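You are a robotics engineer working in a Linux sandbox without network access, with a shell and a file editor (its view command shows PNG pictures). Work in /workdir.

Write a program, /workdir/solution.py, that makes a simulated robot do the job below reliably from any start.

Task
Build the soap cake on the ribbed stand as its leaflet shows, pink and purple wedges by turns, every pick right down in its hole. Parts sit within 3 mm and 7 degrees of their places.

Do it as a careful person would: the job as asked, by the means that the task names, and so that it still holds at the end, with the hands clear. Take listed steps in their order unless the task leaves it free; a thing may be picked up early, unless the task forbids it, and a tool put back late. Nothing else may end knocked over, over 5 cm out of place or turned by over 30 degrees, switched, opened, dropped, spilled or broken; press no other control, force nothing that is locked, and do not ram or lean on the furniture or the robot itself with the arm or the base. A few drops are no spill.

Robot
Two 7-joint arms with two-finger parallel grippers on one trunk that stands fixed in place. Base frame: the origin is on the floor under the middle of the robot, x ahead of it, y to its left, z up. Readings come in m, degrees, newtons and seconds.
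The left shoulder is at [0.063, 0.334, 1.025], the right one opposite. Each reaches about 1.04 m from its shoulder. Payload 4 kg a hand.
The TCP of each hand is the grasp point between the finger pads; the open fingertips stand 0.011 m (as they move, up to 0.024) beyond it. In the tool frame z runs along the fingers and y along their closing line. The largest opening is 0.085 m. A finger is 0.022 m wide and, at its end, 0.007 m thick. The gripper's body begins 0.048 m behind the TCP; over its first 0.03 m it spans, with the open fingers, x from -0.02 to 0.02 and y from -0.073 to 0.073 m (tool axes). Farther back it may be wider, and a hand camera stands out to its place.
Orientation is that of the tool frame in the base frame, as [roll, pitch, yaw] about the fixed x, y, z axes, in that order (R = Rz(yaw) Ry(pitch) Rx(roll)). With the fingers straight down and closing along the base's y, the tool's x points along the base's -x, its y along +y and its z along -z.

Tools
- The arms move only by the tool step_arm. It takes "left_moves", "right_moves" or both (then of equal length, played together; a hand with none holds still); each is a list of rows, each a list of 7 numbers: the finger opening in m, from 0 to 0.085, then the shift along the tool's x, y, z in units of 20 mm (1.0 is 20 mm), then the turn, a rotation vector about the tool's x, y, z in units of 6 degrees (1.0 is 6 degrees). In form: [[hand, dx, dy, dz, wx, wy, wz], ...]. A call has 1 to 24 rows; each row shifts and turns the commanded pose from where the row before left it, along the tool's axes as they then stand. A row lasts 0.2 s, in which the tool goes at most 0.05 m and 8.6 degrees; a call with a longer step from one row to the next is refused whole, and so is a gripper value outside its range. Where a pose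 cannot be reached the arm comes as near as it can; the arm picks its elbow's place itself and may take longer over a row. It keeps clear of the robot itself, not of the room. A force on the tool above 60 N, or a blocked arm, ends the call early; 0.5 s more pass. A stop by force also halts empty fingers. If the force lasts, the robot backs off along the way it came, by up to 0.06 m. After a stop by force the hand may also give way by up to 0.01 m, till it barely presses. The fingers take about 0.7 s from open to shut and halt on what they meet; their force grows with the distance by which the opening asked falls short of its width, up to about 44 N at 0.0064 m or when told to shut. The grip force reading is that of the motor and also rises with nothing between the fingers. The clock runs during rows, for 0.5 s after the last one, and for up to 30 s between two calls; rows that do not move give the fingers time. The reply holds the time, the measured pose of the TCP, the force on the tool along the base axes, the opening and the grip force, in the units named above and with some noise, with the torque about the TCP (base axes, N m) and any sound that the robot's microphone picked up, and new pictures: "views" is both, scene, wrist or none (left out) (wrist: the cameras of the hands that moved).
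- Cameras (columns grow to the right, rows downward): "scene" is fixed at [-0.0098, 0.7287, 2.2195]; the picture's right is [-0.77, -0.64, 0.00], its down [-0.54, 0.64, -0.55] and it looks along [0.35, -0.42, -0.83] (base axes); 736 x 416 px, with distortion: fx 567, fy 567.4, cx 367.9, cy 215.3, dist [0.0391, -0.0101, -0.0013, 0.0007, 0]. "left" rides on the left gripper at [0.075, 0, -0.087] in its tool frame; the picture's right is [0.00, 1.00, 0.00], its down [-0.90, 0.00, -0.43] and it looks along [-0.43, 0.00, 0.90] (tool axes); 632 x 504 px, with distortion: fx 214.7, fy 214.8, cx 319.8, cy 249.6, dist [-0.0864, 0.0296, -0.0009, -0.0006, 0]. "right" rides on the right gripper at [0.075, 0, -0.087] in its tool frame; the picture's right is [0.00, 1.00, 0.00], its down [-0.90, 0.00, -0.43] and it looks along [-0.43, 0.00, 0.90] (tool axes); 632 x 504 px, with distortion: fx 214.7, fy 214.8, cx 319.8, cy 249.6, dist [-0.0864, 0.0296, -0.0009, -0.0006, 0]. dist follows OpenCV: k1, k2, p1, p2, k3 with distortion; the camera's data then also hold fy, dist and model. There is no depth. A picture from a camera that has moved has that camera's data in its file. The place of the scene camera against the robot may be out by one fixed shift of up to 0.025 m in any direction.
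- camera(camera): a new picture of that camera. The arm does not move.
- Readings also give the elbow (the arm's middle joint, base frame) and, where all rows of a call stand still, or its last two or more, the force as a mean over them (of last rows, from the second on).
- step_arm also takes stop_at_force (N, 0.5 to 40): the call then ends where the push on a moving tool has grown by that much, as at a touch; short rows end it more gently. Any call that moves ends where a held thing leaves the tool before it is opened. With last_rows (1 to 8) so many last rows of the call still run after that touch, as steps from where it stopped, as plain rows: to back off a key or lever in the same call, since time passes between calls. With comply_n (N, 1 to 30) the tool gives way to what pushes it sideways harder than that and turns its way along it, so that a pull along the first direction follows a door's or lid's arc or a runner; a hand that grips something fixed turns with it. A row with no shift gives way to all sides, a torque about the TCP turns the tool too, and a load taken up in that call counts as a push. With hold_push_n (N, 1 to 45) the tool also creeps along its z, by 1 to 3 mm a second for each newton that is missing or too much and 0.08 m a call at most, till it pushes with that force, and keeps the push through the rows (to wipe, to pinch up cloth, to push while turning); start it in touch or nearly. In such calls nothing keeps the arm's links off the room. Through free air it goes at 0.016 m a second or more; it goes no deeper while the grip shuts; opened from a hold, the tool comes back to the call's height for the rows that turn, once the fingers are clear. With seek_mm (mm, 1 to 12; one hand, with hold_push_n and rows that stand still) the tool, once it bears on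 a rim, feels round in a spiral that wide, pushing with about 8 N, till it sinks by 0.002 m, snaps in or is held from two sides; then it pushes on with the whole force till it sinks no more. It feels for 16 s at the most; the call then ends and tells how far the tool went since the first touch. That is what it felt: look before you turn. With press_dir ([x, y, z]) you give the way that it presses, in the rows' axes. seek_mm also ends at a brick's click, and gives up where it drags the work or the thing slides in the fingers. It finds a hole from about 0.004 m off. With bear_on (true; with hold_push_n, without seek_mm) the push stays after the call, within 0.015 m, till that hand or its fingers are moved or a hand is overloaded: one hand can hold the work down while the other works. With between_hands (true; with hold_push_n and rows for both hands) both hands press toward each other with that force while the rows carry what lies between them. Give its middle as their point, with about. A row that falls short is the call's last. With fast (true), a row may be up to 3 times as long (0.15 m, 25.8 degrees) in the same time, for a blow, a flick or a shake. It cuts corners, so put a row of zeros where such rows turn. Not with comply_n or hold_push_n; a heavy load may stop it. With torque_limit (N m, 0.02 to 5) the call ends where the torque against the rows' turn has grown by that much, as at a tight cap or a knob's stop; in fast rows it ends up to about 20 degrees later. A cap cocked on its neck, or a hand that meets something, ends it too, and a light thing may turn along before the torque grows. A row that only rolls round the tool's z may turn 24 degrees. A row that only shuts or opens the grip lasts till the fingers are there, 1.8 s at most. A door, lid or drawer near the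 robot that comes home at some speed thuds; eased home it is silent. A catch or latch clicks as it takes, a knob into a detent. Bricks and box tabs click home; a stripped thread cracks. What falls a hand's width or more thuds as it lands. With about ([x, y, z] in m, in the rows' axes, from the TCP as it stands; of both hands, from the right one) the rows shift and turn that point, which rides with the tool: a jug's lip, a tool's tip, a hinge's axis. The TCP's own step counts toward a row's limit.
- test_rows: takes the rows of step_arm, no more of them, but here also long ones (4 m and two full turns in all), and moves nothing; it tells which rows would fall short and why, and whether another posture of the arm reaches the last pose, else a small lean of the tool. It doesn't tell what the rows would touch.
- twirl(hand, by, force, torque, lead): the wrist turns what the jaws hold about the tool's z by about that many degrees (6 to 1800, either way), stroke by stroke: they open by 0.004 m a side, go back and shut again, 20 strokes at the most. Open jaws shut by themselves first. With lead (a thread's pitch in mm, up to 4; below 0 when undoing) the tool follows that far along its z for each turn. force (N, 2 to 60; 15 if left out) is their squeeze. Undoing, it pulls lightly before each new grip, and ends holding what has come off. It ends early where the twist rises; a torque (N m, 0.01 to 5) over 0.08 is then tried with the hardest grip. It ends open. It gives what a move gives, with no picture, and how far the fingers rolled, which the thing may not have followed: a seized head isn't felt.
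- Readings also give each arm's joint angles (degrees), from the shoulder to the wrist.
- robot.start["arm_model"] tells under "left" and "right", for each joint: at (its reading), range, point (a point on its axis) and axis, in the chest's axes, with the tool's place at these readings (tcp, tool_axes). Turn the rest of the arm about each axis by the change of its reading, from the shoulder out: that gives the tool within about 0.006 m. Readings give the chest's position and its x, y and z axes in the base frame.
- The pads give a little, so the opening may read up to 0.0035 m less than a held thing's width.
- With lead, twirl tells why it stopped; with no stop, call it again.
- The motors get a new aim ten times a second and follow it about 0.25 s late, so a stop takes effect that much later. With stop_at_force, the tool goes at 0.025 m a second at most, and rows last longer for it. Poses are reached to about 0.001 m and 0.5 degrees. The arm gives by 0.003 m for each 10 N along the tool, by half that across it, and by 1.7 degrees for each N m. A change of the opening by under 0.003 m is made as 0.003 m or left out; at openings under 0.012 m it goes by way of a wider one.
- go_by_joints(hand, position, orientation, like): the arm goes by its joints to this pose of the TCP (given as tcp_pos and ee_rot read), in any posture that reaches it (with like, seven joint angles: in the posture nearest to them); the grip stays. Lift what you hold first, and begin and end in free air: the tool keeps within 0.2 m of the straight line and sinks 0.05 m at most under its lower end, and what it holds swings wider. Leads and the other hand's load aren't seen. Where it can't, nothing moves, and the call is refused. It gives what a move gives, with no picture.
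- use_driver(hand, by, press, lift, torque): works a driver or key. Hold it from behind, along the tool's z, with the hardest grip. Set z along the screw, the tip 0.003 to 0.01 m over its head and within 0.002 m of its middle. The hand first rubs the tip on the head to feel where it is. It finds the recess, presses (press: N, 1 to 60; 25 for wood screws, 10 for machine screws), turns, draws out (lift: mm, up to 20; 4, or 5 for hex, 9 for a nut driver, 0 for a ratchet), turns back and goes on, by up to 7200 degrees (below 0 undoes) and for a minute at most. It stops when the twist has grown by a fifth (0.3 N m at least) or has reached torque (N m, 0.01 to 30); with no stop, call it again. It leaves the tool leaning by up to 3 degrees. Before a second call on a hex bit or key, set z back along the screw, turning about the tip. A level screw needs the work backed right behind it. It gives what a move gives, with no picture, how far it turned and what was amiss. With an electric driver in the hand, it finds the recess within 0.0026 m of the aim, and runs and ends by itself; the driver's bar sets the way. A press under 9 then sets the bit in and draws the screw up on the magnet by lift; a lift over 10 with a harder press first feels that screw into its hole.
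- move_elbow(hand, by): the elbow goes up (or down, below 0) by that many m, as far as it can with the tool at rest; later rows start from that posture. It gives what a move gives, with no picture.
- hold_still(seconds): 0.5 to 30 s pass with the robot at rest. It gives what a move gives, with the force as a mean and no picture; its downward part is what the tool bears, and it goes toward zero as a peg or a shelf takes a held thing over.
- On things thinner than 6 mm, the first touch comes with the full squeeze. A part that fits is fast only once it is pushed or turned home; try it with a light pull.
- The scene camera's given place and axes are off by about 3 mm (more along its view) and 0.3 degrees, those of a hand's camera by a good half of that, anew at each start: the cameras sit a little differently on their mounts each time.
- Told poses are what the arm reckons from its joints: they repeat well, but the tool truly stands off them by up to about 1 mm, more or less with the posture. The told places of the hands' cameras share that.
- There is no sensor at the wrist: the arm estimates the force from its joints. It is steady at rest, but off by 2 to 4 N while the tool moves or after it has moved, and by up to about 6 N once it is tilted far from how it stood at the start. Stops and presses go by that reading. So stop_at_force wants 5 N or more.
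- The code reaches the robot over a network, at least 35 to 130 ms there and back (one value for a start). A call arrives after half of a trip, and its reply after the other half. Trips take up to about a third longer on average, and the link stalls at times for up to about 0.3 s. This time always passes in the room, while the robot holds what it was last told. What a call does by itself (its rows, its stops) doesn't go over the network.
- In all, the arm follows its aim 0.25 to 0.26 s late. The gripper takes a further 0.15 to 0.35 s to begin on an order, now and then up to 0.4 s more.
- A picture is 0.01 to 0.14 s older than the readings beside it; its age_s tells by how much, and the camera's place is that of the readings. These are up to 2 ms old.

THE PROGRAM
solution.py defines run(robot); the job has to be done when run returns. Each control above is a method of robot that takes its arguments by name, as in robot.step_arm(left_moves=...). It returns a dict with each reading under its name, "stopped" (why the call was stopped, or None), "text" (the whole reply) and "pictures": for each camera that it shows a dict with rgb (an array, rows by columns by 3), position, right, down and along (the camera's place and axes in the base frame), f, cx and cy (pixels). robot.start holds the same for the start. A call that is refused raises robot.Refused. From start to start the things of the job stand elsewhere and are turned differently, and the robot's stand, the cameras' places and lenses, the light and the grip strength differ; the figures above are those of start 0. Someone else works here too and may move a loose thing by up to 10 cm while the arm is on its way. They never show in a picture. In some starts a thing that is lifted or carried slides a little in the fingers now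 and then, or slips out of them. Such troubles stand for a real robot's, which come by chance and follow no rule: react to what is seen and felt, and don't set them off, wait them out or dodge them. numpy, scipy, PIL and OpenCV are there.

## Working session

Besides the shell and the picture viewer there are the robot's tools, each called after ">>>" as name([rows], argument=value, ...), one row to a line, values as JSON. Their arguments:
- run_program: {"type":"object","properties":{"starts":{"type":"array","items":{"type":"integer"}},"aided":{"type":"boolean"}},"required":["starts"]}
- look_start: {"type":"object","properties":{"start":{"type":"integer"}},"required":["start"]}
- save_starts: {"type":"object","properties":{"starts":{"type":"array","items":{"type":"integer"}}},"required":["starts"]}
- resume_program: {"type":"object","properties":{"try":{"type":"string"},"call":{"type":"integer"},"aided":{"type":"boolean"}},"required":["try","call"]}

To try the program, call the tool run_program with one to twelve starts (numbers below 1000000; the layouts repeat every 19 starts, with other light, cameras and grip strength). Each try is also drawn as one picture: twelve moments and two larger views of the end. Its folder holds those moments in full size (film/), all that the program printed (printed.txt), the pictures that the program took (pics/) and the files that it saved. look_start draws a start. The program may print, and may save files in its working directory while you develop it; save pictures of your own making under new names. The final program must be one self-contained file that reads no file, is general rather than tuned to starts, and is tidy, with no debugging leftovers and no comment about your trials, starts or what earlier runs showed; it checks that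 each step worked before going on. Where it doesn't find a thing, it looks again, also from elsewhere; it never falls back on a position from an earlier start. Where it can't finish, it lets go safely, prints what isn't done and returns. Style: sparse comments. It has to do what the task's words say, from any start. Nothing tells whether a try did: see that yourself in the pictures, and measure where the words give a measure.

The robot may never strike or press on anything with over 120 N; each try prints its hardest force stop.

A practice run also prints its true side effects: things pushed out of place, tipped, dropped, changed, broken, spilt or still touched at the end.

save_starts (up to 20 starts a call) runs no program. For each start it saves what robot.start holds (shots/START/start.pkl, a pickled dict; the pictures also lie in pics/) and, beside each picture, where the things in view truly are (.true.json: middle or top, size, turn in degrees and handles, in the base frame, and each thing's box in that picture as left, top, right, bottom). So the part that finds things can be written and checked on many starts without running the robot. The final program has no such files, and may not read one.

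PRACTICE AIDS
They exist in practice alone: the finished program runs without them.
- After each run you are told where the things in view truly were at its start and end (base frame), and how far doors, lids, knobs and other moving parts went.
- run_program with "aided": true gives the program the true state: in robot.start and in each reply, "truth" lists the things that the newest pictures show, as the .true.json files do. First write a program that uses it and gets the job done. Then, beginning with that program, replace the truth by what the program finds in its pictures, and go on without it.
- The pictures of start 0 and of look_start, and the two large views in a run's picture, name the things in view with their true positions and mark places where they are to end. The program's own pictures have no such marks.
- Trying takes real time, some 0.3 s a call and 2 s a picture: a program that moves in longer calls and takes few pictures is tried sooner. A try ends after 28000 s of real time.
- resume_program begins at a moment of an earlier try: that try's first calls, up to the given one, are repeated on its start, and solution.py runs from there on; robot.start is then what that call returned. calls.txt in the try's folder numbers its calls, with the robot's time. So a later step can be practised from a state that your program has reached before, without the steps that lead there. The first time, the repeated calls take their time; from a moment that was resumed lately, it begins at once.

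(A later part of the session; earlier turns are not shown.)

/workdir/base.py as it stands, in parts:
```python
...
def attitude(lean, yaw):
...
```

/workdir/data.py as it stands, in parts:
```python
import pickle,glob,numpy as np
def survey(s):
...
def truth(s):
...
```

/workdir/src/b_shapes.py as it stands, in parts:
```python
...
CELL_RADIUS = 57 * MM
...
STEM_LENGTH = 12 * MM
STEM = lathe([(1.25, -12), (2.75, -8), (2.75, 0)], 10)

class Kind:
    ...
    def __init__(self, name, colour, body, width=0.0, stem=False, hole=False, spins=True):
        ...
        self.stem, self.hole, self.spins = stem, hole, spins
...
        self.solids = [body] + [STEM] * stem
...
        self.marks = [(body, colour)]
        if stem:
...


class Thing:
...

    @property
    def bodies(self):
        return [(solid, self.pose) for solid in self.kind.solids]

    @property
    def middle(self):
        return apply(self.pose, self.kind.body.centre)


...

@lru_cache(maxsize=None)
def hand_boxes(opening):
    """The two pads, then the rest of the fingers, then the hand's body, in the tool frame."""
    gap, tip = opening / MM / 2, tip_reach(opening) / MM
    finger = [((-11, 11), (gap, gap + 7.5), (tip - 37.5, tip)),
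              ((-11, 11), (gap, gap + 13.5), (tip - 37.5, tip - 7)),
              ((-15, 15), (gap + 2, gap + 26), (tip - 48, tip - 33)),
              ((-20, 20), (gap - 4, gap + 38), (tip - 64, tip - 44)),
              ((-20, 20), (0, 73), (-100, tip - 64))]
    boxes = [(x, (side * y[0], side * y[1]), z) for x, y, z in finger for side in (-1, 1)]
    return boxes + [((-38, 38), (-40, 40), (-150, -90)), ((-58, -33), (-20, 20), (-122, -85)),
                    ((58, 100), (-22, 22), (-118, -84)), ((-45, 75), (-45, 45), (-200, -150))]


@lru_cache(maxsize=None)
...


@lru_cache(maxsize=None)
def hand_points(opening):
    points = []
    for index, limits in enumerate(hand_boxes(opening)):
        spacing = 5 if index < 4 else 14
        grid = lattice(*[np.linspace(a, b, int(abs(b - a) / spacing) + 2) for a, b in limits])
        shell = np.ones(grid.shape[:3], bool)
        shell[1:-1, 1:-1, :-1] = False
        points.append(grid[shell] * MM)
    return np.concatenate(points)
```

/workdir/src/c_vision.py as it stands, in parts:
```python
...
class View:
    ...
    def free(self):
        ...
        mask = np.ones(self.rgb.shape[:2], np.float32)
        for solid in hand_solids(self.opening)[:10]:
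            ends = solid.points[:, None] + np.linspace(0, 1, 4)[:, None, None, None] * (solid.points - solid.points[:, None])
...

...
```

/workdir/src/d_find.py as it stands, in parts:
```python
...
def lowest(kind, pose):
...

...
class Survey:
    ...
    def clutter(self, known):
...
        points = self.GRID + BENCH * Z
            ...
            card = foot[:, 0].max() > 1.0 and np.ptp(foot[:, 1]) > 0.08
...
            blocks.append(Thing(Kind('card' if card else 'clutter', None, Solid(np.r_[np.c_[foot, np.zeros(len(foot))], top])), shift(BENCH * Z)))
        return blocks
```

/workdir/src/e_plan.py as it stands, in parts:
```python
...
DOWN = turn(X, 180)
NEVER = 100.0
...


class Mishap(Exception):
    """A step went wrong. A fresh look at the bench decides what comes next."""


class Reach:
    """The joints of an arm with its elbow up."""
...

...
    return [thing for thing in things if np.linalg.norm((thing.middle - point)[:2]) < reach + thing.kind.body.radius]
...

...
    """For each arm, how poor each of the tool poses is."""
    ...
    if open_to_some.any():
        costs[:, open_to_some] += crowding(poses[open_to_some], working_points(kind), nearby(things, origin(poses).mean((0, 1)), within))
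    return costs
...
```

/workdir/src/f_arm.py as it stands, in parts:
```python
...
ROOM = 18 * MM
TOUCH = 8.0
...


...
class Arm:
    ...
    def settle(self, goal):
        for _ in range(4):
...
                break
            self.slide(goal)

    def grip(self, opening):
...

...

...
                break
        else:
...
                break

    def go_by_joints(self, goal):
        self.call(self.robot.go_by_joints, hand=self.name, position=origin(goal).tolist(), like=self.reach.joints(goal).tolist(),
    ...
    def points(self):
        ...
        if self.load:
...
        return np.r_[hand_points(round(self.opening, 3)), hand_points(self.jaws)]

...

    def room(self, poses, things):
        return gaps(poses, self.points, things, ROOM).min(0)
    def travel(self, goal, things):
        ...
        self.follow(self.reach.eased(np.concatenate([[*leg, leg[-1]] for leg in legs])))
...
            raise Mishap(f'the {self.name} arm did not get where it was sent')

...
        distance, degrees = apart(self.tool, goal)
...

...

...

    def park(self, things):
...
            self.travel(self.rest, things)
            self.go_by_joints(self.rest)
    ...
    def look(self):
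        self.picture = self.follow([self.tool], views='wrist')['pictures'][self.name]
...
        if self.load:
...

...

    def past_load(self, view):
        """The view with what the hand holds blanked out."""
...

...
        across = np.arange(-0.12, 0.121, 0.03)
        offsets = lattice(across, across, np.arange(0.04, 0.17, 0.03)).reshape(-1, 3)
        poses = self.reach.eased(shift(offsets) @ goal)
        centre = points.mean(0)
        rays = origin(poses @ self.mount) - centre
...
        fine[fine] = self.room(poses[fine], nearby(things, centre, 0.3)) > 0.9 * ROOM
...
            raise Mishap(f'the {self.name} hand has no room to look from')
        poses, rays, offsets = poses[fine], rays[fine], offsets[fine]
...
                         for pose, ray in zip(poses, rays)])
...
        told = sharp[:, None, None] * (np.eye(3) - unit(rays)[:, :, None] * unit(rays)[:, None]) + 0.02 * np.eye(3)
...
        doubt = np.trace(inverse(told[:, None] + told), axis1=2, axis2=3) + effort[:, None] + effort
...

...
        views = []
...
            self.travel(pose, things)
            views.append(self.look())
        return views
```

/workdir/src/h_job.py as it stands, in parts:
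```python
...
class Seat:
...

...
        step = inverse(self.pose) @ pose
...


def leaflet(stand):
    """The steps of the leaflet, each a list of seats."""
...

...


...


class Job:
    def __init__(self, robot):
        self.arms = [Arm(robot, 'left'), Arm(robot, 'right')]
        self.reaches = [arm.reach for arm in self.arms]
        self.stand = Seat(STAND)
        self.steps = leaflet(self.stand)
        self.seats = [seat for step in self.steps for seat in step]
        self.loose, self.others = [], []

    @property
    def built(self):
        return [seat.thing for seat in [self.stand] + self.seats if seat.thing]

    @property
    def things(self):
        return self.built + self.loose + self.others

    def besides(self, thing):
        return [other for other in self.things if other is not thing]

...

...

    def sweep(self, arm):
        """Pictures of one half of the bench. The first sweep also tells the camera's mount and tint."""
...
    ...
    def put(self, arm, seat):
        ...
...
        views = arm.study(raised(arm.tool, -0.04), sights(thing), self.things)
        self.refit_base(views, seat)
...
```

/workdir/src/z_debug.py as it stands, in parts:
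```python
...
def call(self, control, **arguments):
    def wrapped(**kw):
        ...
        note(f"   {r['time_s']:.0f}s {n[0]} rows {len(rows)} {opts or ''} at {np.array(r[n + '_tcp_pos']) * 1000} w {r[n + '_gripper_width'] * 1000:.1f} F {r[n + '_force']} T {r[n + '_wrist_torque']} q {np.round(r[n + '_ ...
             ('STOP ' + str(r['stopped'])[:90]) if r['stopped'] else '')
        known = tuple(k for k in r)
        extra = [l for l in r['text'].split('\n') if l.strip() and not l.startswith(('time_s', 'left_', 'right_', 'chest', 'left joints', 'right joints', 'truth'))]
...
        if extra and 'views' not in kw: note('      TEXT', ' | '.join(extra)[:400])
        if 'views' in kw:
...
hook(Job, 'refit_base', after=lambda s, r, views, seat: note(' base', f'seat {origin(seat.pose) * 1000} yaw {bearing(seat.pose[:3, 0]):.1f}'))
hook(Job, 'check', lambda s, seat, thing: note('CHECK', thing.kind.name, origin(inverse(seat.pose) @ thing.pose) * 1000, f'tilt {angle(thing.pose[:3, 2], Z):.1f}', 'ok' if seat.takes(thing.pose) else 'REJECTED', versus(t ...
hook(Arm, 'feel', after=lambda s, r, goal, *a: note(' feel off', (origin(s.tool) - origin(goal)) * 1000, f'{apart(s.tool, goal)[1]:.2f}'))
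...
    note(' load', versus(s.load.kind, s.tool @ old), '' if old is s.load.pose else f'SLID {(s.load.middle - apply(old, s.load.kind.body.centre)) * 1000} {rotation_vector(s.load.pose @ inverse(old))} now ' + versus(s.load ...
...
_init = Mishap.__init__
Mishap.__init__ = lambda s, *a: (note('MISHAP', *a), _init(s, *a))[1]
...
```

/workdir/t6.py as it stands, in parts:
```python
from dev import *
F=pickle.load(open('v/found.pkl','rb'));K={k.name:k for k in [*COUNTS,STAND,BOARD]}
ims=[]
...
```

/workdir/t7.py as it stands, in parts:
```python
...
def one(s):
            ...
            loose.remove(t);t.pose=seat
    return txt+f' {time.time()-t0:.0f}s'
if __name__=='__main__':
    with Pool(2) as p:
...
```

View /workdir/v/a.png

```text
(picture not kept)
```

```bash
cd /workdir && python - <<'E'
p='/workdir/src/d_find.py'; s=open(p).read()
s=s.replace('''            top = np.c_[foot + (0.11 * card, 0), np.full(len(foot), 0.2 if card else 0.03)]
''','''            height = 0.2 if card else np.clip(0.7 * self.STEP * np.sqrt(np.sum(patches == label)), 0.03, 0.11)
            top = np.c_[foot + (0.11 * card, 0), np.full(len(foot), height)]
''')
s=s.replace('"""Whatever else stands on the bench, as rough blocks; a wide patch at the back is a leaning card."""','"""Whatever else stands on the bench, as blocks that are taller the wider they are. At the back it is a leaning card."""')
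open(p,'w').write(s)

p='/workdir/src/b_shapes.py'; s=open(p).read()
s=s.replace('''        self.solids = [body] + [STEM] * stem
''','''        self.solids = [body] + [STEM] * stem
        self.points = np.concatenate([solid.points for solid in self.solids])
''')
s=s.replace('''def finger_solids(opening):
    return [box(*limits) for limits in hand_boxes(opening)[:10]]''','''def hand_solids(opening):
    return [box(*limits) for limits in hand_boxes(opening)]''')
open(p,'w').write(s)
p='/workdir/src/c_vision.py'; s=open(p).read()
s=s.replace("finger_solids(self.opening)","hand_solids(self.opening)[:10]")
open(p,'w').write(s)
p='/workdir/src/d_find.py'; s=open(p).read()
s=s.replace("return min(apply(pose, solid.points)[:, 2].min() for solid in kind.solids)","return apply(pose, kind.points)[..., 2].min(-1)")
open(p,'w').write(s)

p='/workdir/src/e_plan.py'; s=open(p).read()
s+='''

@lru_cache(maxsize=None)
def hands_apart(kind, flipped, given, taken):
    """The spins at which the second way of holding keeps clear of a hand that has the first, unspun."""
    poses = inverse(grasps(kind, flipped)[0][given, 0]) @ grasps(kind)[0][taken]
    points = apply(poses, working_points(kind))
    solids = hand_solids(kind.width) + hand_solids(wide_for(kind))
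    return np.min([solid.distance(points, 5 * MM).min(1) for solid in solids], 0) > 3.5 * MM


def meeting(reaches, holds, things):
    """Where a thing can be held by both hands at once, low over the bench: the cost and the thing's pose."""
    places = lattice([0.6], np.arange(-0.2, 0.21, 0.1), [0.93]).reshape(-1, 1, 3)
    poses = (shift(places) @ TUMBLES).reshape(-1, 4, 4)
    costs = 0
    for reach, hold in zip(reaches, holds):
        tools = poses @ hold
        costs = costs + reach.strain(tools) + reach.strain(tools @ STAND_OFF) + NEVER * (tools[:, 2, 2] > 0.15)
        costs += 2 * (1 + reach.side * tools[:, 1, 2]) ** 2
    best = np.argsort(costs)[:40]
    poses, costs = poses[best], costs[best]
    for hold in holds:
        costs += NEVER * (gaps(poses @ hold, hand_points(OPEN), things, 0.04).min(0) < 0.035)
    return costs.min(), poses[costs.argmin()]


def passing(reaches, thing, seat, things):
    """The best way for one hand to take the thing and the other to seat it: cost, first hand, its grasp, both poses as they meet."""
    kind, holds = thing.kind, grasps(thing.kind)[0]
    puts = putting(reaches, kind, seat, holds, things)[0] + grasps(kind)[1]
    options = []
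    for flipped in (False, True):
        takes, tools = taking(reaches, thing, things, flipped)
        costs = takes[:, :, None] + puts[::-1, None]
        options += [(costs[tuple(index)], flipped, *index, tools[tuple(index[:2])]) for index in np.argwhere(costs < NEVER / 2)]
    plans = []
    for cost, flipped, giver, given, taken, tool in sorted(options, key=lambda option: option[0])[:150]:
        for spin in np.flatnonzero(hands_apart(kind, flipped, given, taken))[::2]:
            pair = grasps(kind, flipped)[0][given, 0], holds[taken, spin]
            strain, pose = meeting([reaches[giver], reaches[1 - giver]], pair, things)
            plans.append((cost + strain, giver, tool, pose @ np.array(pair)))
        if len(plans) > 30:
            break
    return min(plans, key=lambda plan: plan[0], default=(NEVER,))


def free_places(kind, things):
    """Poses at rest on open patches of the bench, by patch and by attitude."""
    spots = lattice(np.arange(0.56, 0.86, 0.015), np.arange(-0.36, 0.37, 0.015), [BENCH + 0.012]).reshape(-1, 3)
    room = np.min([solid.distance(apply(inverse(pose), spots), 0.065) for solid, pose in bodies_of(things)], 0)
    merit, patches = room - 0.03 * np.linalg.norm(spots[:, :2] - (0.62, 0), axis=1), []
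    while len(patches) < 10 and np.any(room > kind.body.radius):
        patches.append(spots[np.where(room > kind.body.radius, merit, -1).argmax()])
        room[np.linalg.norm(spots - patches[-1], axis=1) < 0.06] = 0
    if not patches:
        raise Mishap('there is no free place on the bench')
    attitudes = (turn(Z, np.arange(0, 360, 15)) @ turn(X, [[0], [180]])).reshape(-1, 4, 4)
    return shift(np.array(patches)[:, None] * (1, 1, 0) + (BENCH - lowest(kind, attitudes))[:, None] * Z) @ attitudes
'''
s=s.replace('''NEVER = 100.0
''','''NEVER = 100.0
STAND_OFF = shift(-0.07 * Z)
TUMBLES = (turn(Z, np.arange(0, 360, 20)[:, None, None]) @ turn(Y, np.arange(10, 180, 20)[:, None])
           @ turn(Z, np.arange(0, 360, 20))).reshape(-1, 4, 4)


class Mishap(Exception):
    """A step went wrong. A fresh look at the bench decides what comes next."""
''')
open(p,'w').write(s)

p='/workdir/src/f_arm.py'; s=open(p).read()
s=s.replace('''class Mishap(Exception):
    """A step went wrong. A fresh look at the bench decides what comes next."""


''','')
s=s.replace('''        for _ in range(4):
            distance, degrees = apart(self.tool, goal)
            if distance < 0.35 * MM and degrees < 0.3:
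                break
            self.slide(goal)
''','''        for _ in range(4):
            miss = origin(self.tool) - origin(goal)
            if np.linalg.norm(miss * (1, 1, 0.3)) < 0.45 * MM and apart(self.tool, goal)[1] < 0.5:
                break
            self.slide(goal)
''')
s=s.replace('''            return np.concatenate([hand_points(self.load.kind.width)] + [apply(pose, solid.points) for solid, pose in self.load.bodies])
''','''            return np.r_[hand_points(self.load.kind.width), apply(self.load.pose, self.load.kind.points)]
''')
s=s.replace('''        if apart(self.tool, self.reach.eased(goal))[0] > 4 * MM or apart(self.tool, self.reach.eased(goal))[1] > 3:
            raise Mishap(f'the {self.name} arm did not get where it was sent')
''','''        goal = self.reach.eased(goal)
        if not self.is_at(goal):
            self.slide(goal, 0.01)
        if not self.is_at(goal):
            raise Mishap(f'the {self.name} arm did not get where it was sent')

    def is_at(self, goal):
        distance, degrees = apart(self.tool, goal)
        return distance < 3 * MM and degrees < 2

    def way_out(self, pose):
        """The direction nearest to up along which the fingers slide off what is between them."""
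        return unit(Z - pose[:3, 1] * pose[2, 1] - 0.01 * pose[:3, 2])

    def let_go(self, kind):
        self.load = None
        self.grip(wide_for(kind))
        self.slide(self.reach.eased(shift(self.way_out(self.tool) * 0.04) @ self.tool), 0.01)
''')
s=s.replace('''        if apart(self.tool, self.rest)[0] > 0.02:
''','''        if not self.is_at(self.rest):
''')
s=s.replace('''        self.picture = self.follow([self.tool], views='wrist')['pictures'][self.name]
        return self.view()

''','''        self.picture = self.follow([self.tool], views='wrist')['pictures'][self.name]
        view = self.view()
        if self.load:
            self.track_load(view)
        return self.past_load(view)

    def track_load(self, view):
        """Notes where the load has slid to. Along the line of sight only a larger change is believed."""
        kind = self.load.kind
        found = match([view], kind, view.tool @ self.load.pose, (4, 0.2, 4, 0.2, 3, 0.2), [],
                      reaches=(12, 9, 6, 4, 3, 2, 2), axes=view.tool[:3, :3])
        sight, slid = unit(found.middle - view.eye), found.middle - apply(view.tool, self.load.middle)
        deeper = slid @ sight
        if found.score > 0.3 and (np.linalg.norm(slid - deeper * sight) > 1.3 * MM or abs(deeper) > 2.5 * MM):
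            self.load = Thing(kind, inverse(view.tool) @ found.pose)

''')
old=s[s.index("    def vantages("):s.index("    def study(")]
s=s.replace(old,'''    def vantages(self, goal, points, blockers, things):
        """The two tool poses above the goal, turned like it, from which the points are best made out."""
        across = np.arange(-0.12, 0.121, 0.03)
        offsets = lattice(across, across, np.arange(0.04, 0.17, 0.03)).reshape(-1, 3)
        poses = self.reach.eased(shift(offsets) @ goal)
        centre = points.mean(0)
        rays = origin(poses @ self.mount) - centre
        fine = (self.reach.strain(poses) < NEVER) & (angle(rays, Z) < 52)
        fine[fine] = self.room(poses[fine], nearby(things, centre, 0.3)) > 0.9 * ROOM
        if fine.sum() < 2:
            raise Mishap(f'the {self.name} hand has no room to look from')
        poses, rays, offsets = poses[fine], rays[fine], offsets[fine]
        camera = self.past_load(self.view()).moved(inverse(self.tool))
        seen = np.array([np.mean(camera.moved(pose).shows(points) & ~hidden(centre + ray, points, blockers, -0.5 * MM))
                         for pose, ray in zip(poses, rays)])
        sharp = (seen / max(seen.max(), 0.01)) ** 2 * (0.15 / np.linalg.norm(rays, axis=1)) ** 2
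        sharp *= ramp(angle(-rays, (poses @ self.mount)[:, :3, 2]), 60, 30)
        told = sharp[:, None, None] * (np.eye(3) - unit(rays)[:, :, None] * unit(rays)[:, None]) + 0.02 * np.eye(3)
        effort = (14 if self.load else 7) * np.linalg.norm(offsets, axis=1) + 0.4 * self.reach.strain(poses)
        doubt = np.trace(inverse(told[:, None] + told), axis1=2, axis2=3) + effort[:, None] + effort
        pair = poses[list(np.unravel_index(doubt.argmin(), doubt.shape))]
        return pair[np.argsort(apart(self.tool, pair)[0])]

''')
old=s[s.index("    def study("):]
s=s.replace(old,'''    def study(self, goal, points, things):
        views = []
        for pose in self.vantages(goal, points, around(things, points.mean(0)), things):
            self.travel(pose, things)
            views.append(self.look())
        return views
''')
open(p,'w').write(s)

p='/workdir/src/h_job.py'; s=open(p).read()
s=s[:s.index("class Job:")]+'''def sights(thing):
    """Points that tell a thing's pose: round its body, and along its stem where that is bare."""
    kind = thing.kind
    points = kind.body.centre + 1.05 * (kind.body.points - kind.body.centre)[::max(1, len(kind.body.points) // 14)]
    return apply(thing.pose, np.r_[points, STEM.points[::2]] if kind.stem and thing.pose[2, 2] < 0.95 else points)


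def moved_little(thing, found, distance, degrees):
    axes = [2] if thing.kind.spins else [0, 2]
    return (np.linalg.norm(found.middle - thing.middle) < distance
            and angle(thing.pose[:3, axes].T, found.pose[:3, axes].T).max() < degrees)


class Job:
    def __init__(self, robot):
        self.arms = [Arm(robot, 'left'), Arm(robot, 'right')]
        self.reaches = [arm.reach for arm in self.arms]
        self.stand = Seat(STAND)
        self.steps = leaflet(self.stand)
        self.seats = [seat for step in self.steps for seat in step]
        self.loose, self.others = [], []

    @property
    def built(self):
        return [seat.thing for seat in [self.stand] + self.seats if seat.thing]

    @property
    def things(self):
        return self.built + self.loose + self.others

    def besides(self, thing):
        return [other for other in self.things if other is not thing]

    def partner(self, arm):
        return self.arms[arm is self.arms[0]]

    # -------- looking

    def sweep(self, arm):
        """Pictures of one half of the bench. The first sweep also tells the camera's mount and tint."""
        self.partner(arm).park(self.things)
        arm.jaws, shots = OPEN, []
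        for x, y, z, tilt in SURVEY:
            arm.travel(facing((x, y * arm.side, z), tilt), self.things)
            shots.append((arm.look(), arm.picture))
        if arm.tint is None:
            arm.tint = np.median([view.tint for view, _ in shots], 0)
            arm.mount = find_mount([view for view, _ in shots])
        return [View(picture, view.tool, arm.mount, view.opening, arm.tint) for view, picture in shots]

    def survey(self):
        survey = Survey([view for arm in self.arms for view in self.sweep(arm)])
        stand = survey.stand(bodies_of(self.built[1:]))
        if stand.score < 0.15:
            raise Mishap('the stand is not in sight')
        if self.stand.thing:
            turns = stand.pose @ turn(Z, np.arange(0, 360, 45))
            self.move_cake(turns[apart(self.stand.thing.pose, turns)[1].argmin()])
        else:
            self.stand.thing = stand
        self.loose, self.others = [], survey.boards()
        self.review(survey.views)
        for kind, count in COUNTS.items():
            missing = count - sum(thing.kind is kind for thing in self.built)
            self.loose += survey.find(kind, missing, self.things) if missing else []
        self.others += survey.clutter(self.things)

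    def move_cake(self, pose):
        motion = pose @ inverse(self.stand.thing.pose)
        for thing in self.built:
            thing.pose = motion @ thing.pose

    def review(self, views):
        """Empties the seats whose things are no longer seen in them, from the top down."""
        for seat in self.seats[::-1]:
            if seat.thing and not any(upper.thing for upper in self.seats if upper.base is seat):
                found = self.refit(steepest(views, seat.thing.middle, 5), seat.thing, (2, 2, 2, 2, 2, 2))
                if found.score < 0.2 or not moved_little(seat.thing, found, 4 * MM, 6):
                    seat.thing = None

    def refit(self, views, thing, leeway):
        return match(views, thing.kind, thing.pose, leeway, around(self.besides(thing), thing.middle))

    def refit_base(self, views, seat):
        base = seat.base.thing
        if base.kind is STAND:
            pose, found = fit(views, STAND.marks, base.pose, (3, 3, 0.5, 0.01, 0.01, 1), bodies_of(self.built[1:]))
            if found[:2].max() < 0.25:
                raise Mishap('the stand is not where it was')
            self.move_cake(pose)
        else:
            found = self.refit(views, base, (3, 3, 0.5, 0.3, 0.3, 2))
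            if found.score < 0.35:
                raise Mishap(f'the {base.kind.name} is not where it was put')
            base.pose = found.pose

    # -------- taking

    def take(self, arm, thing, goal):
        """Returns False if a close look shows the thing lying otherwise than was planned for."""
        kind, grasp = thing.kind, inverse(thing.pose) @ goal
        self.partner(arm).park(self.things)
        arm.jaws = wide_for(kind)
        sway = 0.3 if abs(thing.pose[2, 2]) > 0.999 else 3
        views = arm.study(goal, sights(thing), self.things)
        found = self.refit(views, thing, (3, 3, 1, sway, sway, 8))
        if kind.stem or found.score < 0.5:
            other = identify(views, kind, found.middle, self.besides(thing))
            if other and other.score > found.score + 0.05 and not moved_little(found, other, 3 * MM, 15):
                found = other
        if found.score < 0.35:
            raise Mishap(f'the {kind.name} is not where it was')
        as_planned = moved_little(thing, found, 5 * MM, 10)
        thing.pose = found.pose
        if not as_planned:
            return False

        goal = thing.pose @ grasp
        arm.travel(shift(arm.way_out(goal) * (kind.height + 5 * MM)) @ goal, self.things)
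        views.append(arm.look())
        if views[-1].shows(sights(thing)).mean() > 0.7:
            self.confirm(views[-1], thing)
        arm.feel(goal, 5 * MM)
        if not arm.is_at(goal):
            arm.slide(shift(arm.way_out(goal) * 0.03) @ arm.tool, 0.01)
            raise Mishap(f'the fingers met something on their way to the {kind.name}')
        views.append(arm.look())
        self.confirm(views[-1], thing)
        thing.pose = self.refit(views, thing, (2, 2, 1, sway, sway, 4)).pose
        arm.settle(thing.pose @ grasp)
        arm.close_on(kind, squeezed(kind, inverse(arm.tool) @ thing.pose))
        self.loose.remove(thing)
        arm.slide(arm.reach.eased(raised(arm.tool, 0.02)), 5 * MM)
        return True

    def confirm(self, view, thing):
        found = self.refit([view], thing, (4, 4, 0.5, 0.3, 0.3, 4))
        if found.score < 0.2 or not moved_little(thing, found, 3 * MM, 6):
            raise Mishap(f'the {thing.kind.name} has moved')

    def hand_over(self, giver, given, taken):
        taker, kind = self.partner(giver), giver.load.kind
        giver.travel(given, self.things)
        taker.jaws = wide_for(kind)
        taker.travel(taken @ STAND_OFF, self.things + giver.shape)
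        taker.feel(taken, 5 * MM)
        taker.settle(taken)
        taker.close_on(kind, squeezed(kind, inverse(taker.tool) @ giver.tool @ giver.load.pose))
        giver.load = None
        giver.grip(wide_for(kind))
        giver.slide(given @ STAND_OFF, 0.01)
        giver.park(self.things + taker.shape)
        return taker

    # -------- putting

    def put(self, arm, seat):
        kind = seat.kind
        holds = turn(Z, np.arange(0, 360, 10) if kind.spins else [0]) @ inverse(arm.load.pose)
        costs, goals = putting([arm.reach], kind, seat.pose, holds[None], self.things)
        if costs.min() > NEVER / 2:
            raise Mishap(f'the {arm.name} hand cannot bring the {kind.name} to its place')
        lying = inverse(seat.pose) @ goals[0, 0] @ arm.load.pose

        def goal():
            return seat.pose @ lying @ inverse(arm.load.pose)

        views = arm.study(goal(), circle(seat.pose, 0.01 if kind.stem else 0.026), self.things)
        self.refit_base(views, seat)
        heights = kind.depth + np.arange(0.005, 0.1, 0.005)
        clear = gaps(shift(heights[:, None] * Z) @ seat.pose, kind.points, self.built, ROOM).min(0) > 8 * MM
        arm.travel(raised(goal(), heights[clear.argmax()]), self.things)
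        self.refit_base(views + [arm.look()], seat)
        arm.settle(arm.reach.eased(raised(goal(), heights[clear.argmax()])))
        arm.insert(goal())
        thing = self.release(arm)
        views = arm.study(goal_of(arm), sights(thing), self.things)
        self.refit_base(views, seat)
        found = self.refit(views, thing, (2, 2, 2, 3, 3, 3))
        if found.score < 0.25:
            raise Mishap(f'the {kind.name} did not stay in its place')
        thing.pose = found.pose
        self.check(seat, thing)

    def release(self, arm):
        thing = Thing(arm.load.kind, arm.tool @ arm.load.pose)
        self.loose.append(thing)
        arm.let_go(thing.kind)
        return thing

    def check(self, seat, thing):
        if seat.takes(thing.pose):
            self.loose.remove(thing)
            seat.thing = Thing(thing.kind, thing.pose if thing.kind.hole else seat.pose)

    def set_down(self, arm, seat=None):
        """Puts the load on a free patch of the bench; given a seat, so that it can be brought there from that patch."""
        kind = arm.load.kind
        places = free_places(kind, self.things)
        goals = places @ inverse(arm.load.pose)
        costs = pose_costs([arm.reach], goals, kind, self.things, 1.0)[0] + 3 * (places[..., 2, 2] < 0)
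        if seat:
            holds, poor = grasps(kind)
            puts = putting(self.reaches, kind, seat.pose, holds, self.things)[0] + poor
            tools = places[:, :, None] @ holds[:, 0]
            takes = [reach.strain(tools) + NEVER * (tools[..., 2, 2] > -0.4) for reach in self.reaches]
            costs += np.minimum(np.min(takes + puts[:, None, None], (0, 3)), NEVER / 2)
        goal = goals[np.unravel_index(costs.argmin(), costs.shape)]
        arm.travel(raised(goal, 0.03), self.things)
        arm.feel(raised(goal, -6 * MM), 2 * MM)
        self.release(arm)

    # -------- the whole

    def fill(self, seats):
        """Brings one thing nearer to one of the seats, chosen so that the other seats can be filled too."""
        kind = seats[0].kind
        things = [thing for thing in self.loose if thing.kind is kind]
        astray = [thing for thing in things if np.linalg.norm((thing.middle - self.stand.thing.middle)[:2]) < 0.09]
        things = astray or things
        if not things:
            raise Mishap(f'no {kind.name} is in sight')
        takes = [taking(self.reaches, thing, self.things) for thing in things]
        puts = [putting(self.reaches, kind, seat.pose, grasps(kind)[0], self.things)[0] for seat in seats]
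        costs = np.array([[take[0] + put for put in puts] for take in takes])
        least = costs.min((2, 3))
        row, column = min(zip(*linear_sum_assignment(np.minimum(least, 20) ** 2)), key=lambda pair: least[pair])
        thing, seat, (take_costs, tools) = things[row], seats[column], takes[row]
        direct, by_bench = least[row, column], take_costs.min() + puts[column].min() + 8
        by_hand = passing(self.reaches, thing, seat.pose, self.things) if direct > 8 else (NEVER,)
        if min(direct, by_bench, by_hand[0] + 5) > NEVER / 2:
            raise Mishap(f'no hand can bring the {kind.name} to its place')
        if by_hand[0] + 5 < min(direct, by_bench):
            _, hand, tool, meeting_poses = by_hand
            if self.take(self.arms[hand], thing, tool):
                self.put(self.hand_over(self.arms[hand], *meeting_poses), seat)
            return
        chosen = costs[row, column] if direct < by_bench else take_costs
        hand, way = np.unravel_index(chosen.argmin(), chosen.shape)
        if self.take(self.arms[hand], thing, tools[hand, way]):
            (self.put if direct < by_bench else self.set_down)(self.arms[hand], seat)

    def free_hands(self):
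        """Draws the hands out of wherever they are, and sets down what they hold."""
        for arm in sorted(self.arms, key=lambda arm: bool(arm.load)):
            if apart(arm.tool, self.partner(arm).tool)[0] < 0.12:
                arm.load = None
                arm.grip(max(arm.opening + 9 * MM, 0.06))
                arm.slide(arm.tool @ STAND_OFF, 0.01)
            elif not arm.is_at(arm.rest):
                arm.slide(arm.reach.eased(shift(arm.way_out(arm.tool) * 0.03) @ arm.tool), 0.01)
            if arm.load:
                self.set_down(arm)
            arm.park(self.things + self.partner(arm).shape)

    def build(self):
        for arm in self.arms:
            arm.go_by_joints(arm.rest)
        sure, most, tries = False, 0, 0
        while tries < 8:
            try:
                if not sure:
                    self.free_hands()
                    self.survey()
                    sure = True
                todo = [[seat for seat in step if not seat.thing] for step in self.steps]
                if not any(todo):
                    break
                self.fill(next(seats for seats in todo if seats))
            except Mishap as mishap:
                print(mishap)
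                sure = False
            most, tries = max(most, len(self.built)), 0 if len(self.built) > most else tries + 1
        self.free_hands()


def run(robot):
    Job(robot).build()
'''
s=s.replace("goal_of(arm)","raised(arm.tool, -0.04)")
old=s[s.index("    def misfit("):s.index("def leaflet(")]
s=s.replace(old,'''    def takes(self, pose):
        """Whether a thing at this pose sits right down here."""
        step = inverse(self.pose) @ pose
        if self.kind.stem:
            return np.linalg.norm(step[:2, 3]) < 3 * MM and step[2, 3] < 3 * MM and angle(step[:3, 2], Z) < 6
        square = self.kind.spins or abs(bearing(step[:3, 0])) < 5
        return square and np.linalg.norm(step[:2, 3]) < 3 * MM and step[2, 3] < 1.5 * MM and angle(step[:3, 2], Z) < 2.8


''')
open(p,'w').write(s)

p='/workdir/src/b_shapes.py'; s=open(p).read()
s=s.replace('''        self.height = body.points[:, 2].max()
''','''        self.height, self.depth = body.points[:, 2].max(), STEM_LENGTH if stem else RIB_HEIGHT
''').replace("STEM_LENGTH = 12 * MM\n","RIB_HEIGHT = 4 * MM\nSTEM_LENGTH = 12 * MM\n")
open(p,'w').write(s)
p='/workdir/src/e_plan.py'; s=open(p).read()
s=s.replace("def pose_costs(reaches, poses, kind, things):","def pose_costs(reaches, poses, kind, things, within=0.16):").replace("nearby(things, origin(poses).mean((0, 1))))","nearby(things, origin(poses).mean((0, 1)), within))").replace("def nearby(things, point, reach=0.16):","def nearby(things, point, reach):")
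open(p,'w').write(s)

p='/workdir/src/f_arm.py'; s=open(p).read()
s=s.replace('''    def go_by_joints(self, goal):''','''    def close_on(self, kind, hold):
        self.grip(0.0)
        if not self.holds(kind):
            self.grip(wide_for(kind))
            raise Mishap(f'the fingers did not get hold of the {kind.name}')
        self.load = Thing(kind, hold)

    def insert(self, goal):
        """Lowers the load into its place. Where it lands on a rim, it is lifted and tried a little to the side."""
        kind = self.load.kind
        pitch, slack = (2.5 * MM, 8 * MM) if kind.stem else (1.3 * MM, 2 * MM)
        sides = unit(np.array([np.cross(goal[:3, 1], Z), goal[:3, 1]]))
        landings = []
        for aim in shift(pitch * np.array(SEARCH) @ sides) @ goal:
            mouth = raised(aim, kind.depth + 4 * MM)
            if landings:
                mouth = raised(aim, max(landings[-1][0], kind.depth) + 3 * MM)
                self.slide(raised(self.tool, mouth[2, 3] - self.tool[2, 3]))
            self.feel(mouth, 4 * MM)
            if self.is_at(mouth):
                self.settle(mouth)
                self.feel(raised(aim, -6 * MM), 1.5 * MM)
            landings.append((self.tool[2, 3] - goal[2, 3], aim))
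            if landings[-1][0] < slack or landings[-1][0] < np.median([short for short, _ in landings]) - 0.6 * kind.depth:
                break
        else:
            raise Mishap(f'the {kind.name} does not go into its place')
        for _ in range(4 * kind.stem):
            before = self.tool[2, 3]
            self.slide(raised(self.tool, -3 * MM), 1.5 * MM)
            if before - self.tool[2, 3] < 1.5 * MM:
                break

    def go_by_joints(self, goal):''')
s=s.replace('''TOUCH = 8.0
''','''TOUCH = 8.0
SEARCH = [(0, 0), (1, 0), (-1, 0), (0, 1), (0, -1), (2, 0), (-2, 0), (1, 1), (-1, -1), (1, -1), (-1, 1), (3, 0), (-3, 0)]
''')
s=s.replace('''    def room(self, poses, things):''','''    @property
    def shape(self):
        """The hand as things that stand in the other hand's way."""
        return [Thing(Kind('hand', None, solid), self.tool) for solid in hand_solids(round(self.opening, 3))]

    def room(self, poses, things):''')
open(p,'w').write(s)

p='/workdir/src/z_debug.py'; s=open(p).read()
s=s.replace('''origin(inverse(seat.pose) @ thing.pose) * 1000, np.array(seat.misfit(thing.pose))))''','''origin(inverse(seat.pose) @ thing.pose) * 1000, f'tilt {angle(thing.pose[:3, 2], Z):.1f}', 'ok' if seat.takes(thing.pose) else 'REJECTED', versus(thing.kind, thing.pose)))''')
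s=s.replace('''note('CHECK', thing.kind.name, f'{thing.score:.2f}', ''','''note('CHECK', thing.kind.name, ''')
old=s[s.index("def after_look"):s.index("_init = Mishap")]
s=s.replace(old,'''def before_track(s, view): STATE['hold'] = s.load.pose
def after_track(s, r, view):
    old = STATE['hold']
    note(' load', versus(s.load.kind, s.tool @ old), '' if old is s.load.pose else f'SLID {(s.load.middle - apply(old, s.load.kind.body.centre)) * 1000} {rotation_vector(s.load.pose @ inverse(old))} now ' + versus(s.load.kind, s.tool @ s.load.pose))
hook(Arm, 'track_load', before_track, after_track)
hook(Arm, 'insert', lambda s, goal: STATE.update(n0=STATE['n']), lambda s, r, goal: note('INSERTED calls', STATE['n'] - STATE['n0'], 'off', (origin(s.tool) - origin(goal)) * 1000, 'F', s.force))
hook(Job, 'hand_over', lambda s, *a: (tag('over'), note('HANDOVER')))
hook(Job, 'set_down', lambda s, *a: (tag('down'), note('SETDOWN')))
''')
s=s.replace("f'{seat.base.thing.score:.2f} seat","f'seat")
s=s.replace("('STOP ' + str(r['stopped']))","('STOP ' + str(r['stopped'])[:90])").replace("if extra and 'views' not in kw:","extra = [l for l in extra if not l.startswith('stopped')]\n        if extra and 'views' not in kw:")
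open(p,'w').write(s)
E
./mk.sh
```

```text
1462 solution.py
```

```bash
cd /workdir && cat > t8.py <<'E'
from dev import *
from multiprocessing import Pool
F=pickle.load(open('v/found.pkl','rb'))
class R: start=pickle.load(open('shots/0/start.pkl','rb'))
def one(s):
    cv2.setNumThreads(1)
    known=[Thing(KINDS[n],p,sc) for n,p,sc in F[s]]
    J=Job(R);J.stand.thing=known[0];J.loose=[t for t in known if t.kind in COUNTS]
    J.others=[t for t in known if t.kind is BOARD]+Survey(views_of(s)).clutter(known)
    out=[f'{s}:'];t0=time.time()
    def take(arm,thing,goal):
        c=pose_costs([arm.reach],goal[None,None],thing.kind,J.besides(thing)).min()
        out.append(f'{arm.name[0].upper()}{angle(goal[:3,2],-Z):.0f}:{c:.0f}');arm.load=Thing(thing.kind,inverse(goal)@thing.pose);J.loose.remove(thing);return True
    def put(arm,seat):
        holds=turn(Z,np.arange(0,360,10) if seat.kind.spins else [0])@inverse(arm.load.pose)
        c,g=putting([arm.reach],seat.kind,seat.pose,holds[None],J.things);out[-1]+=f'>{c.min():.0f}';seat.thing=Thing(seat.kind,seat.pose);arm.load=None
    def over(giver,given,taken):
        t=J.partner(giver);out.append(f'[over {origin(given).round(2)} z {given[:3,2].round(1)} {taken[:3,2].round(1)} strain {giver.reach.strain(given):.1f} {t.reach.strain(taken):.1f}]')
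        t.load=Thing(giver.load.kind,inverse(taken)@given@giver.load.pose);giver.load=None;return t
    J.take,J.put,J.hand_over=take,put,over
    for a in J.arms:
        a.travel=lambda g,t,a=a:None
        a.feel=lambda g,st,a=a:setattr(a,'tool',raised(g,6*MM)) or out.append(f'[down {origin(g).round(2)}]')
        a.let_go=lambda k,a=a:setattr(a,'load',None)
    for step in J.steps:
        out.append('|')
        for _ in range(8):
            seats=[x for x in step if not x.thing]
            if not seats: break
            try: J.fill(seats)
            except Mishap as m: out.append(str(m));return ' '.join(out)
    return ' '.join(out)+f' {time.time()-t0:.0f}s'
if __name__=='__main__':
    with Pool(2) as p:
        for r in p.map(one,[int(a) for a in sys.argv[1:]] or range(19),1): print(r)
E
export OMP_NUM_THREADS=1 OPENBLAS_NUM_THREADS=1; time python t8.py
```

```text
0: | L0:0>0 L0:0>0 L8:0>0 L22:0>0 | L0:0>1 R0:0>1 L0:0>1 R15:0>3 | L7:0>1 L23:0>1 L7:1>1 L7:1>1 | L15:0>1 R26:0>1 R22:0>1 R7:0>1 | L8:0>0 | L7:0>0 | R30:0>1 7s
1: | R0:0>0 R0:0>0 L7:0>0 R23:0>0 | R0:0>1 R0:0>1 R0:0>2 L7:0>2 | L7:0>1 L22:0>1 L30:0>1 L0:8>2 | R7:0>1 R15:0>1 R18:0>1 R7:1>1 | R7:0>0 | L15:0>0 | R15:0>1 12s
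2: | R0:0>0 R7:0>0 L15:0>0 R30:0>4 | R0:0>1 R0:0>1 R7:0>3 L23:0>5 | L23:0>1 R15:1>1 R30:1>1 L7:0 [over [ 0.6  -0.19  0.93] z [-0.3 -0.9 -0.4] [ 0.2  1.  -0. ] strain 0.0 0.1]>1 | R7:0>1 R22:0>1 R7:1>1 R12:0>1 | R8:0>0 | R23:0>0 | R7:1>1 9s
3: | L0:0>0 L0:0>0 R7:0>0 L30:0>0 | L0:0>1 R0:0>1 L7:0>2 R8:0>2 | L8:0>1 L26:0>1 L23:0>1 L7:1>1 | R15:0>1 R48:0>1 L30:0>1 R8:1>1 | L7:0>0 | L15:0>0 | R7:1>1 7s
4: | R8:0>0 R8:0>0 R15:0>0 R30:0>4 | R0:0>1 R0:0>1 R15:1>3 R15:0>6 | L23:0>1 L22:0>1 R22:1>1 L14:5>1 | R15:0>1 R7:1>1 R30:0>1 R8:1>1 | R8:0>0 | L30:0>0 | R8:0>1 7s
5: | L0:0>0 L0:0>0 R8:0>0 L30:0>0 | R0:0>1 L0:0>1 L8:0>2 R8:0>2 | L15:0>1 L23:0>1 L7:1>1 L7:1>1 | R7:0>1 R8:0>1 R15:0>1 L30:0>1 | L7:0>0 | L7:0>0 | R7:1>1 8s
6: | L0:0>0 L0:0>0 R8:0>0 L30:0>0 | R0:0>1 L0:0>1 L8:0>2 R8:0>2 | L8:0>1 L15:0>1 L15:0>1 L23:0>1 | R7:0>1 R15:0>1 R22:0>1 L15:1>1 | L8:0>0 | L7:0>0 | R7:1>1 7s
7: | L0:0>0 L0:0>0 R7:0>0 L30:0>0 | R0:0>1 L0:0>1 L7:0>2 R8:0>2 | L7:0>1 L23:0>1 L3:0>1 L4:0>1 | R26:0>1 R48:0>1 R15:0>1 L30:0>1 | L7:0>0 | L7:0>0 | R23:0>1 7s
8: | R0:0>0 R0:0>0 L7:0>0 R22:0>0 | R0:0>1 R0:0>1 R8:0>2 L8:0>2 | L8:0>1 L15:0>1 L22:0>1 L7:1>1 | R8:0>1 R30:0>1 R7:1>1 R7:1>1 | R8:0>0 | L15:0>0 | R22:1>1 8s
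9: | R0:0>0 R0:0>0 L7:0>0 R22:0>0 | R0:0>1 R0:0>1 R0:0>2 L7:0>2 | L8:0>1 L15:0>1 L22:0>1 L7:1>1 | R15:0>1 R15:0>1 R26:0>1 L15:1>1 | R8:0>0 | L13:0>0 | R7:1>1 8s
10: | L0:0>0 L0:0>0 L7:0>0 L23:0>0 | R0:0>1 L0:0>1 L0:0>1 R15:0>3 | L8:0>1 L8:0>1 L15:0>1 L7:1>1 | R8:0>1 R15:0>1 R22:0>1 L7:1>1 | L7:0>0 | L8:0>0 | R15:1>1 8s
11: | L0:0>0 L0:0>0 L15:0>0 L22:5>0 | L0:0>1 L0:0>1 L0:1>1 L0:0>2 | L8:0>1 L7:0>1 L8:1>1 L13:0>1 | R15:0>1 R22:0>1 R23:0>1 L7:1>1 | L0:0>0 | L8:0>0 | L7:1>1 7s
12: | R0:0>0 R8:0>0 L7:0>0 R23:0>0 | R0:0>1 R0:0>1 R0:0>1 R8:0>3 | L15:0>1 L15:0>1 L18:0>1 R15:1>1 | R8:0>1 R15:0>1 R7:1>1 R7:1>1 | R0:0>0 | L15:0>0 | R8:0>1 7s
13: | L0:0>0 L0:0>0 R8:0>0 L30:0>0 | R0:0>1 L0:0>1 L7:0>2 R8:0>2 | L7:0>1 L23:0>1 L7:0>1 L4:0>1 | R8:0>1 R26:0>1 L26:0>1 R7:1>1 | L7:0>0 | L6:0>0 | R7:0>1 7s
14: | L0:0>0 L0:0>0 L0:0>0 L15:0>0 | L0:0>1 L0:0>1 L0:0>1 L0:0>2 | L7:0>1 L15:0>1 L7:1>1 L4:0>1 | L15:0>1 R15:0>1 L22:0>1 L15:1>1 | L0:0>0 | L8:0>0 | L15:0>1 6s
15: | L0:0>0 L0:0>0 R8:0>0 L30:0>0 | R0:0>1 L0:0>1 L7:0>2 R7:0>2 | L15:0>1 L30:0>1 L7:1>1 L7:1>1 | R8:0>1 R23:0>1 R7:1>1 R4:0>1 | L7:0>0 | L7:0>0 | R7:1>1 7s
16: | L0:0>0 L0:0>0 L7:0>0 L23:0>0 | L0:0>1 R0:0>1 L0:0>1 R15:0>3 | L8:0>1 L8:0>1 L7:1>1 L3:0>1 | R26:0>1 R15:1>1 L15:1>1 R14:0>1 | L7:0>0 | L7:0>0 | R23:0>1 7s
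17: | L0:0>0 L7:0>0 L7:0>0 L22:0>4 | L0:0>1 L0:0>1 L8:0>2 R23:0>6 | L15:0>1 L19:0>1 L18:0>1 L30:0>1 | R18:0>1 R30:0>1 L7:1>1 L15:1>1 | L8:0>0 | L8:1>0 | R30:0>1 5s
18: | L0:0>0 L0:0>0 L8:0>0 L23:0>0 | L0:0>1 R0:0>1 L0:0>1 R15:0>3 | L8:0>1 L15:0>1 L15:0>1 L7:1>1 | R7:0>1 L26:0>1 R22:0>1 R23:0>1 | L8:0>0 | L7:0>0 | R18:0>1 7s
real	1m20.709s
user	2m35.163s
sys	0m1.328s
```

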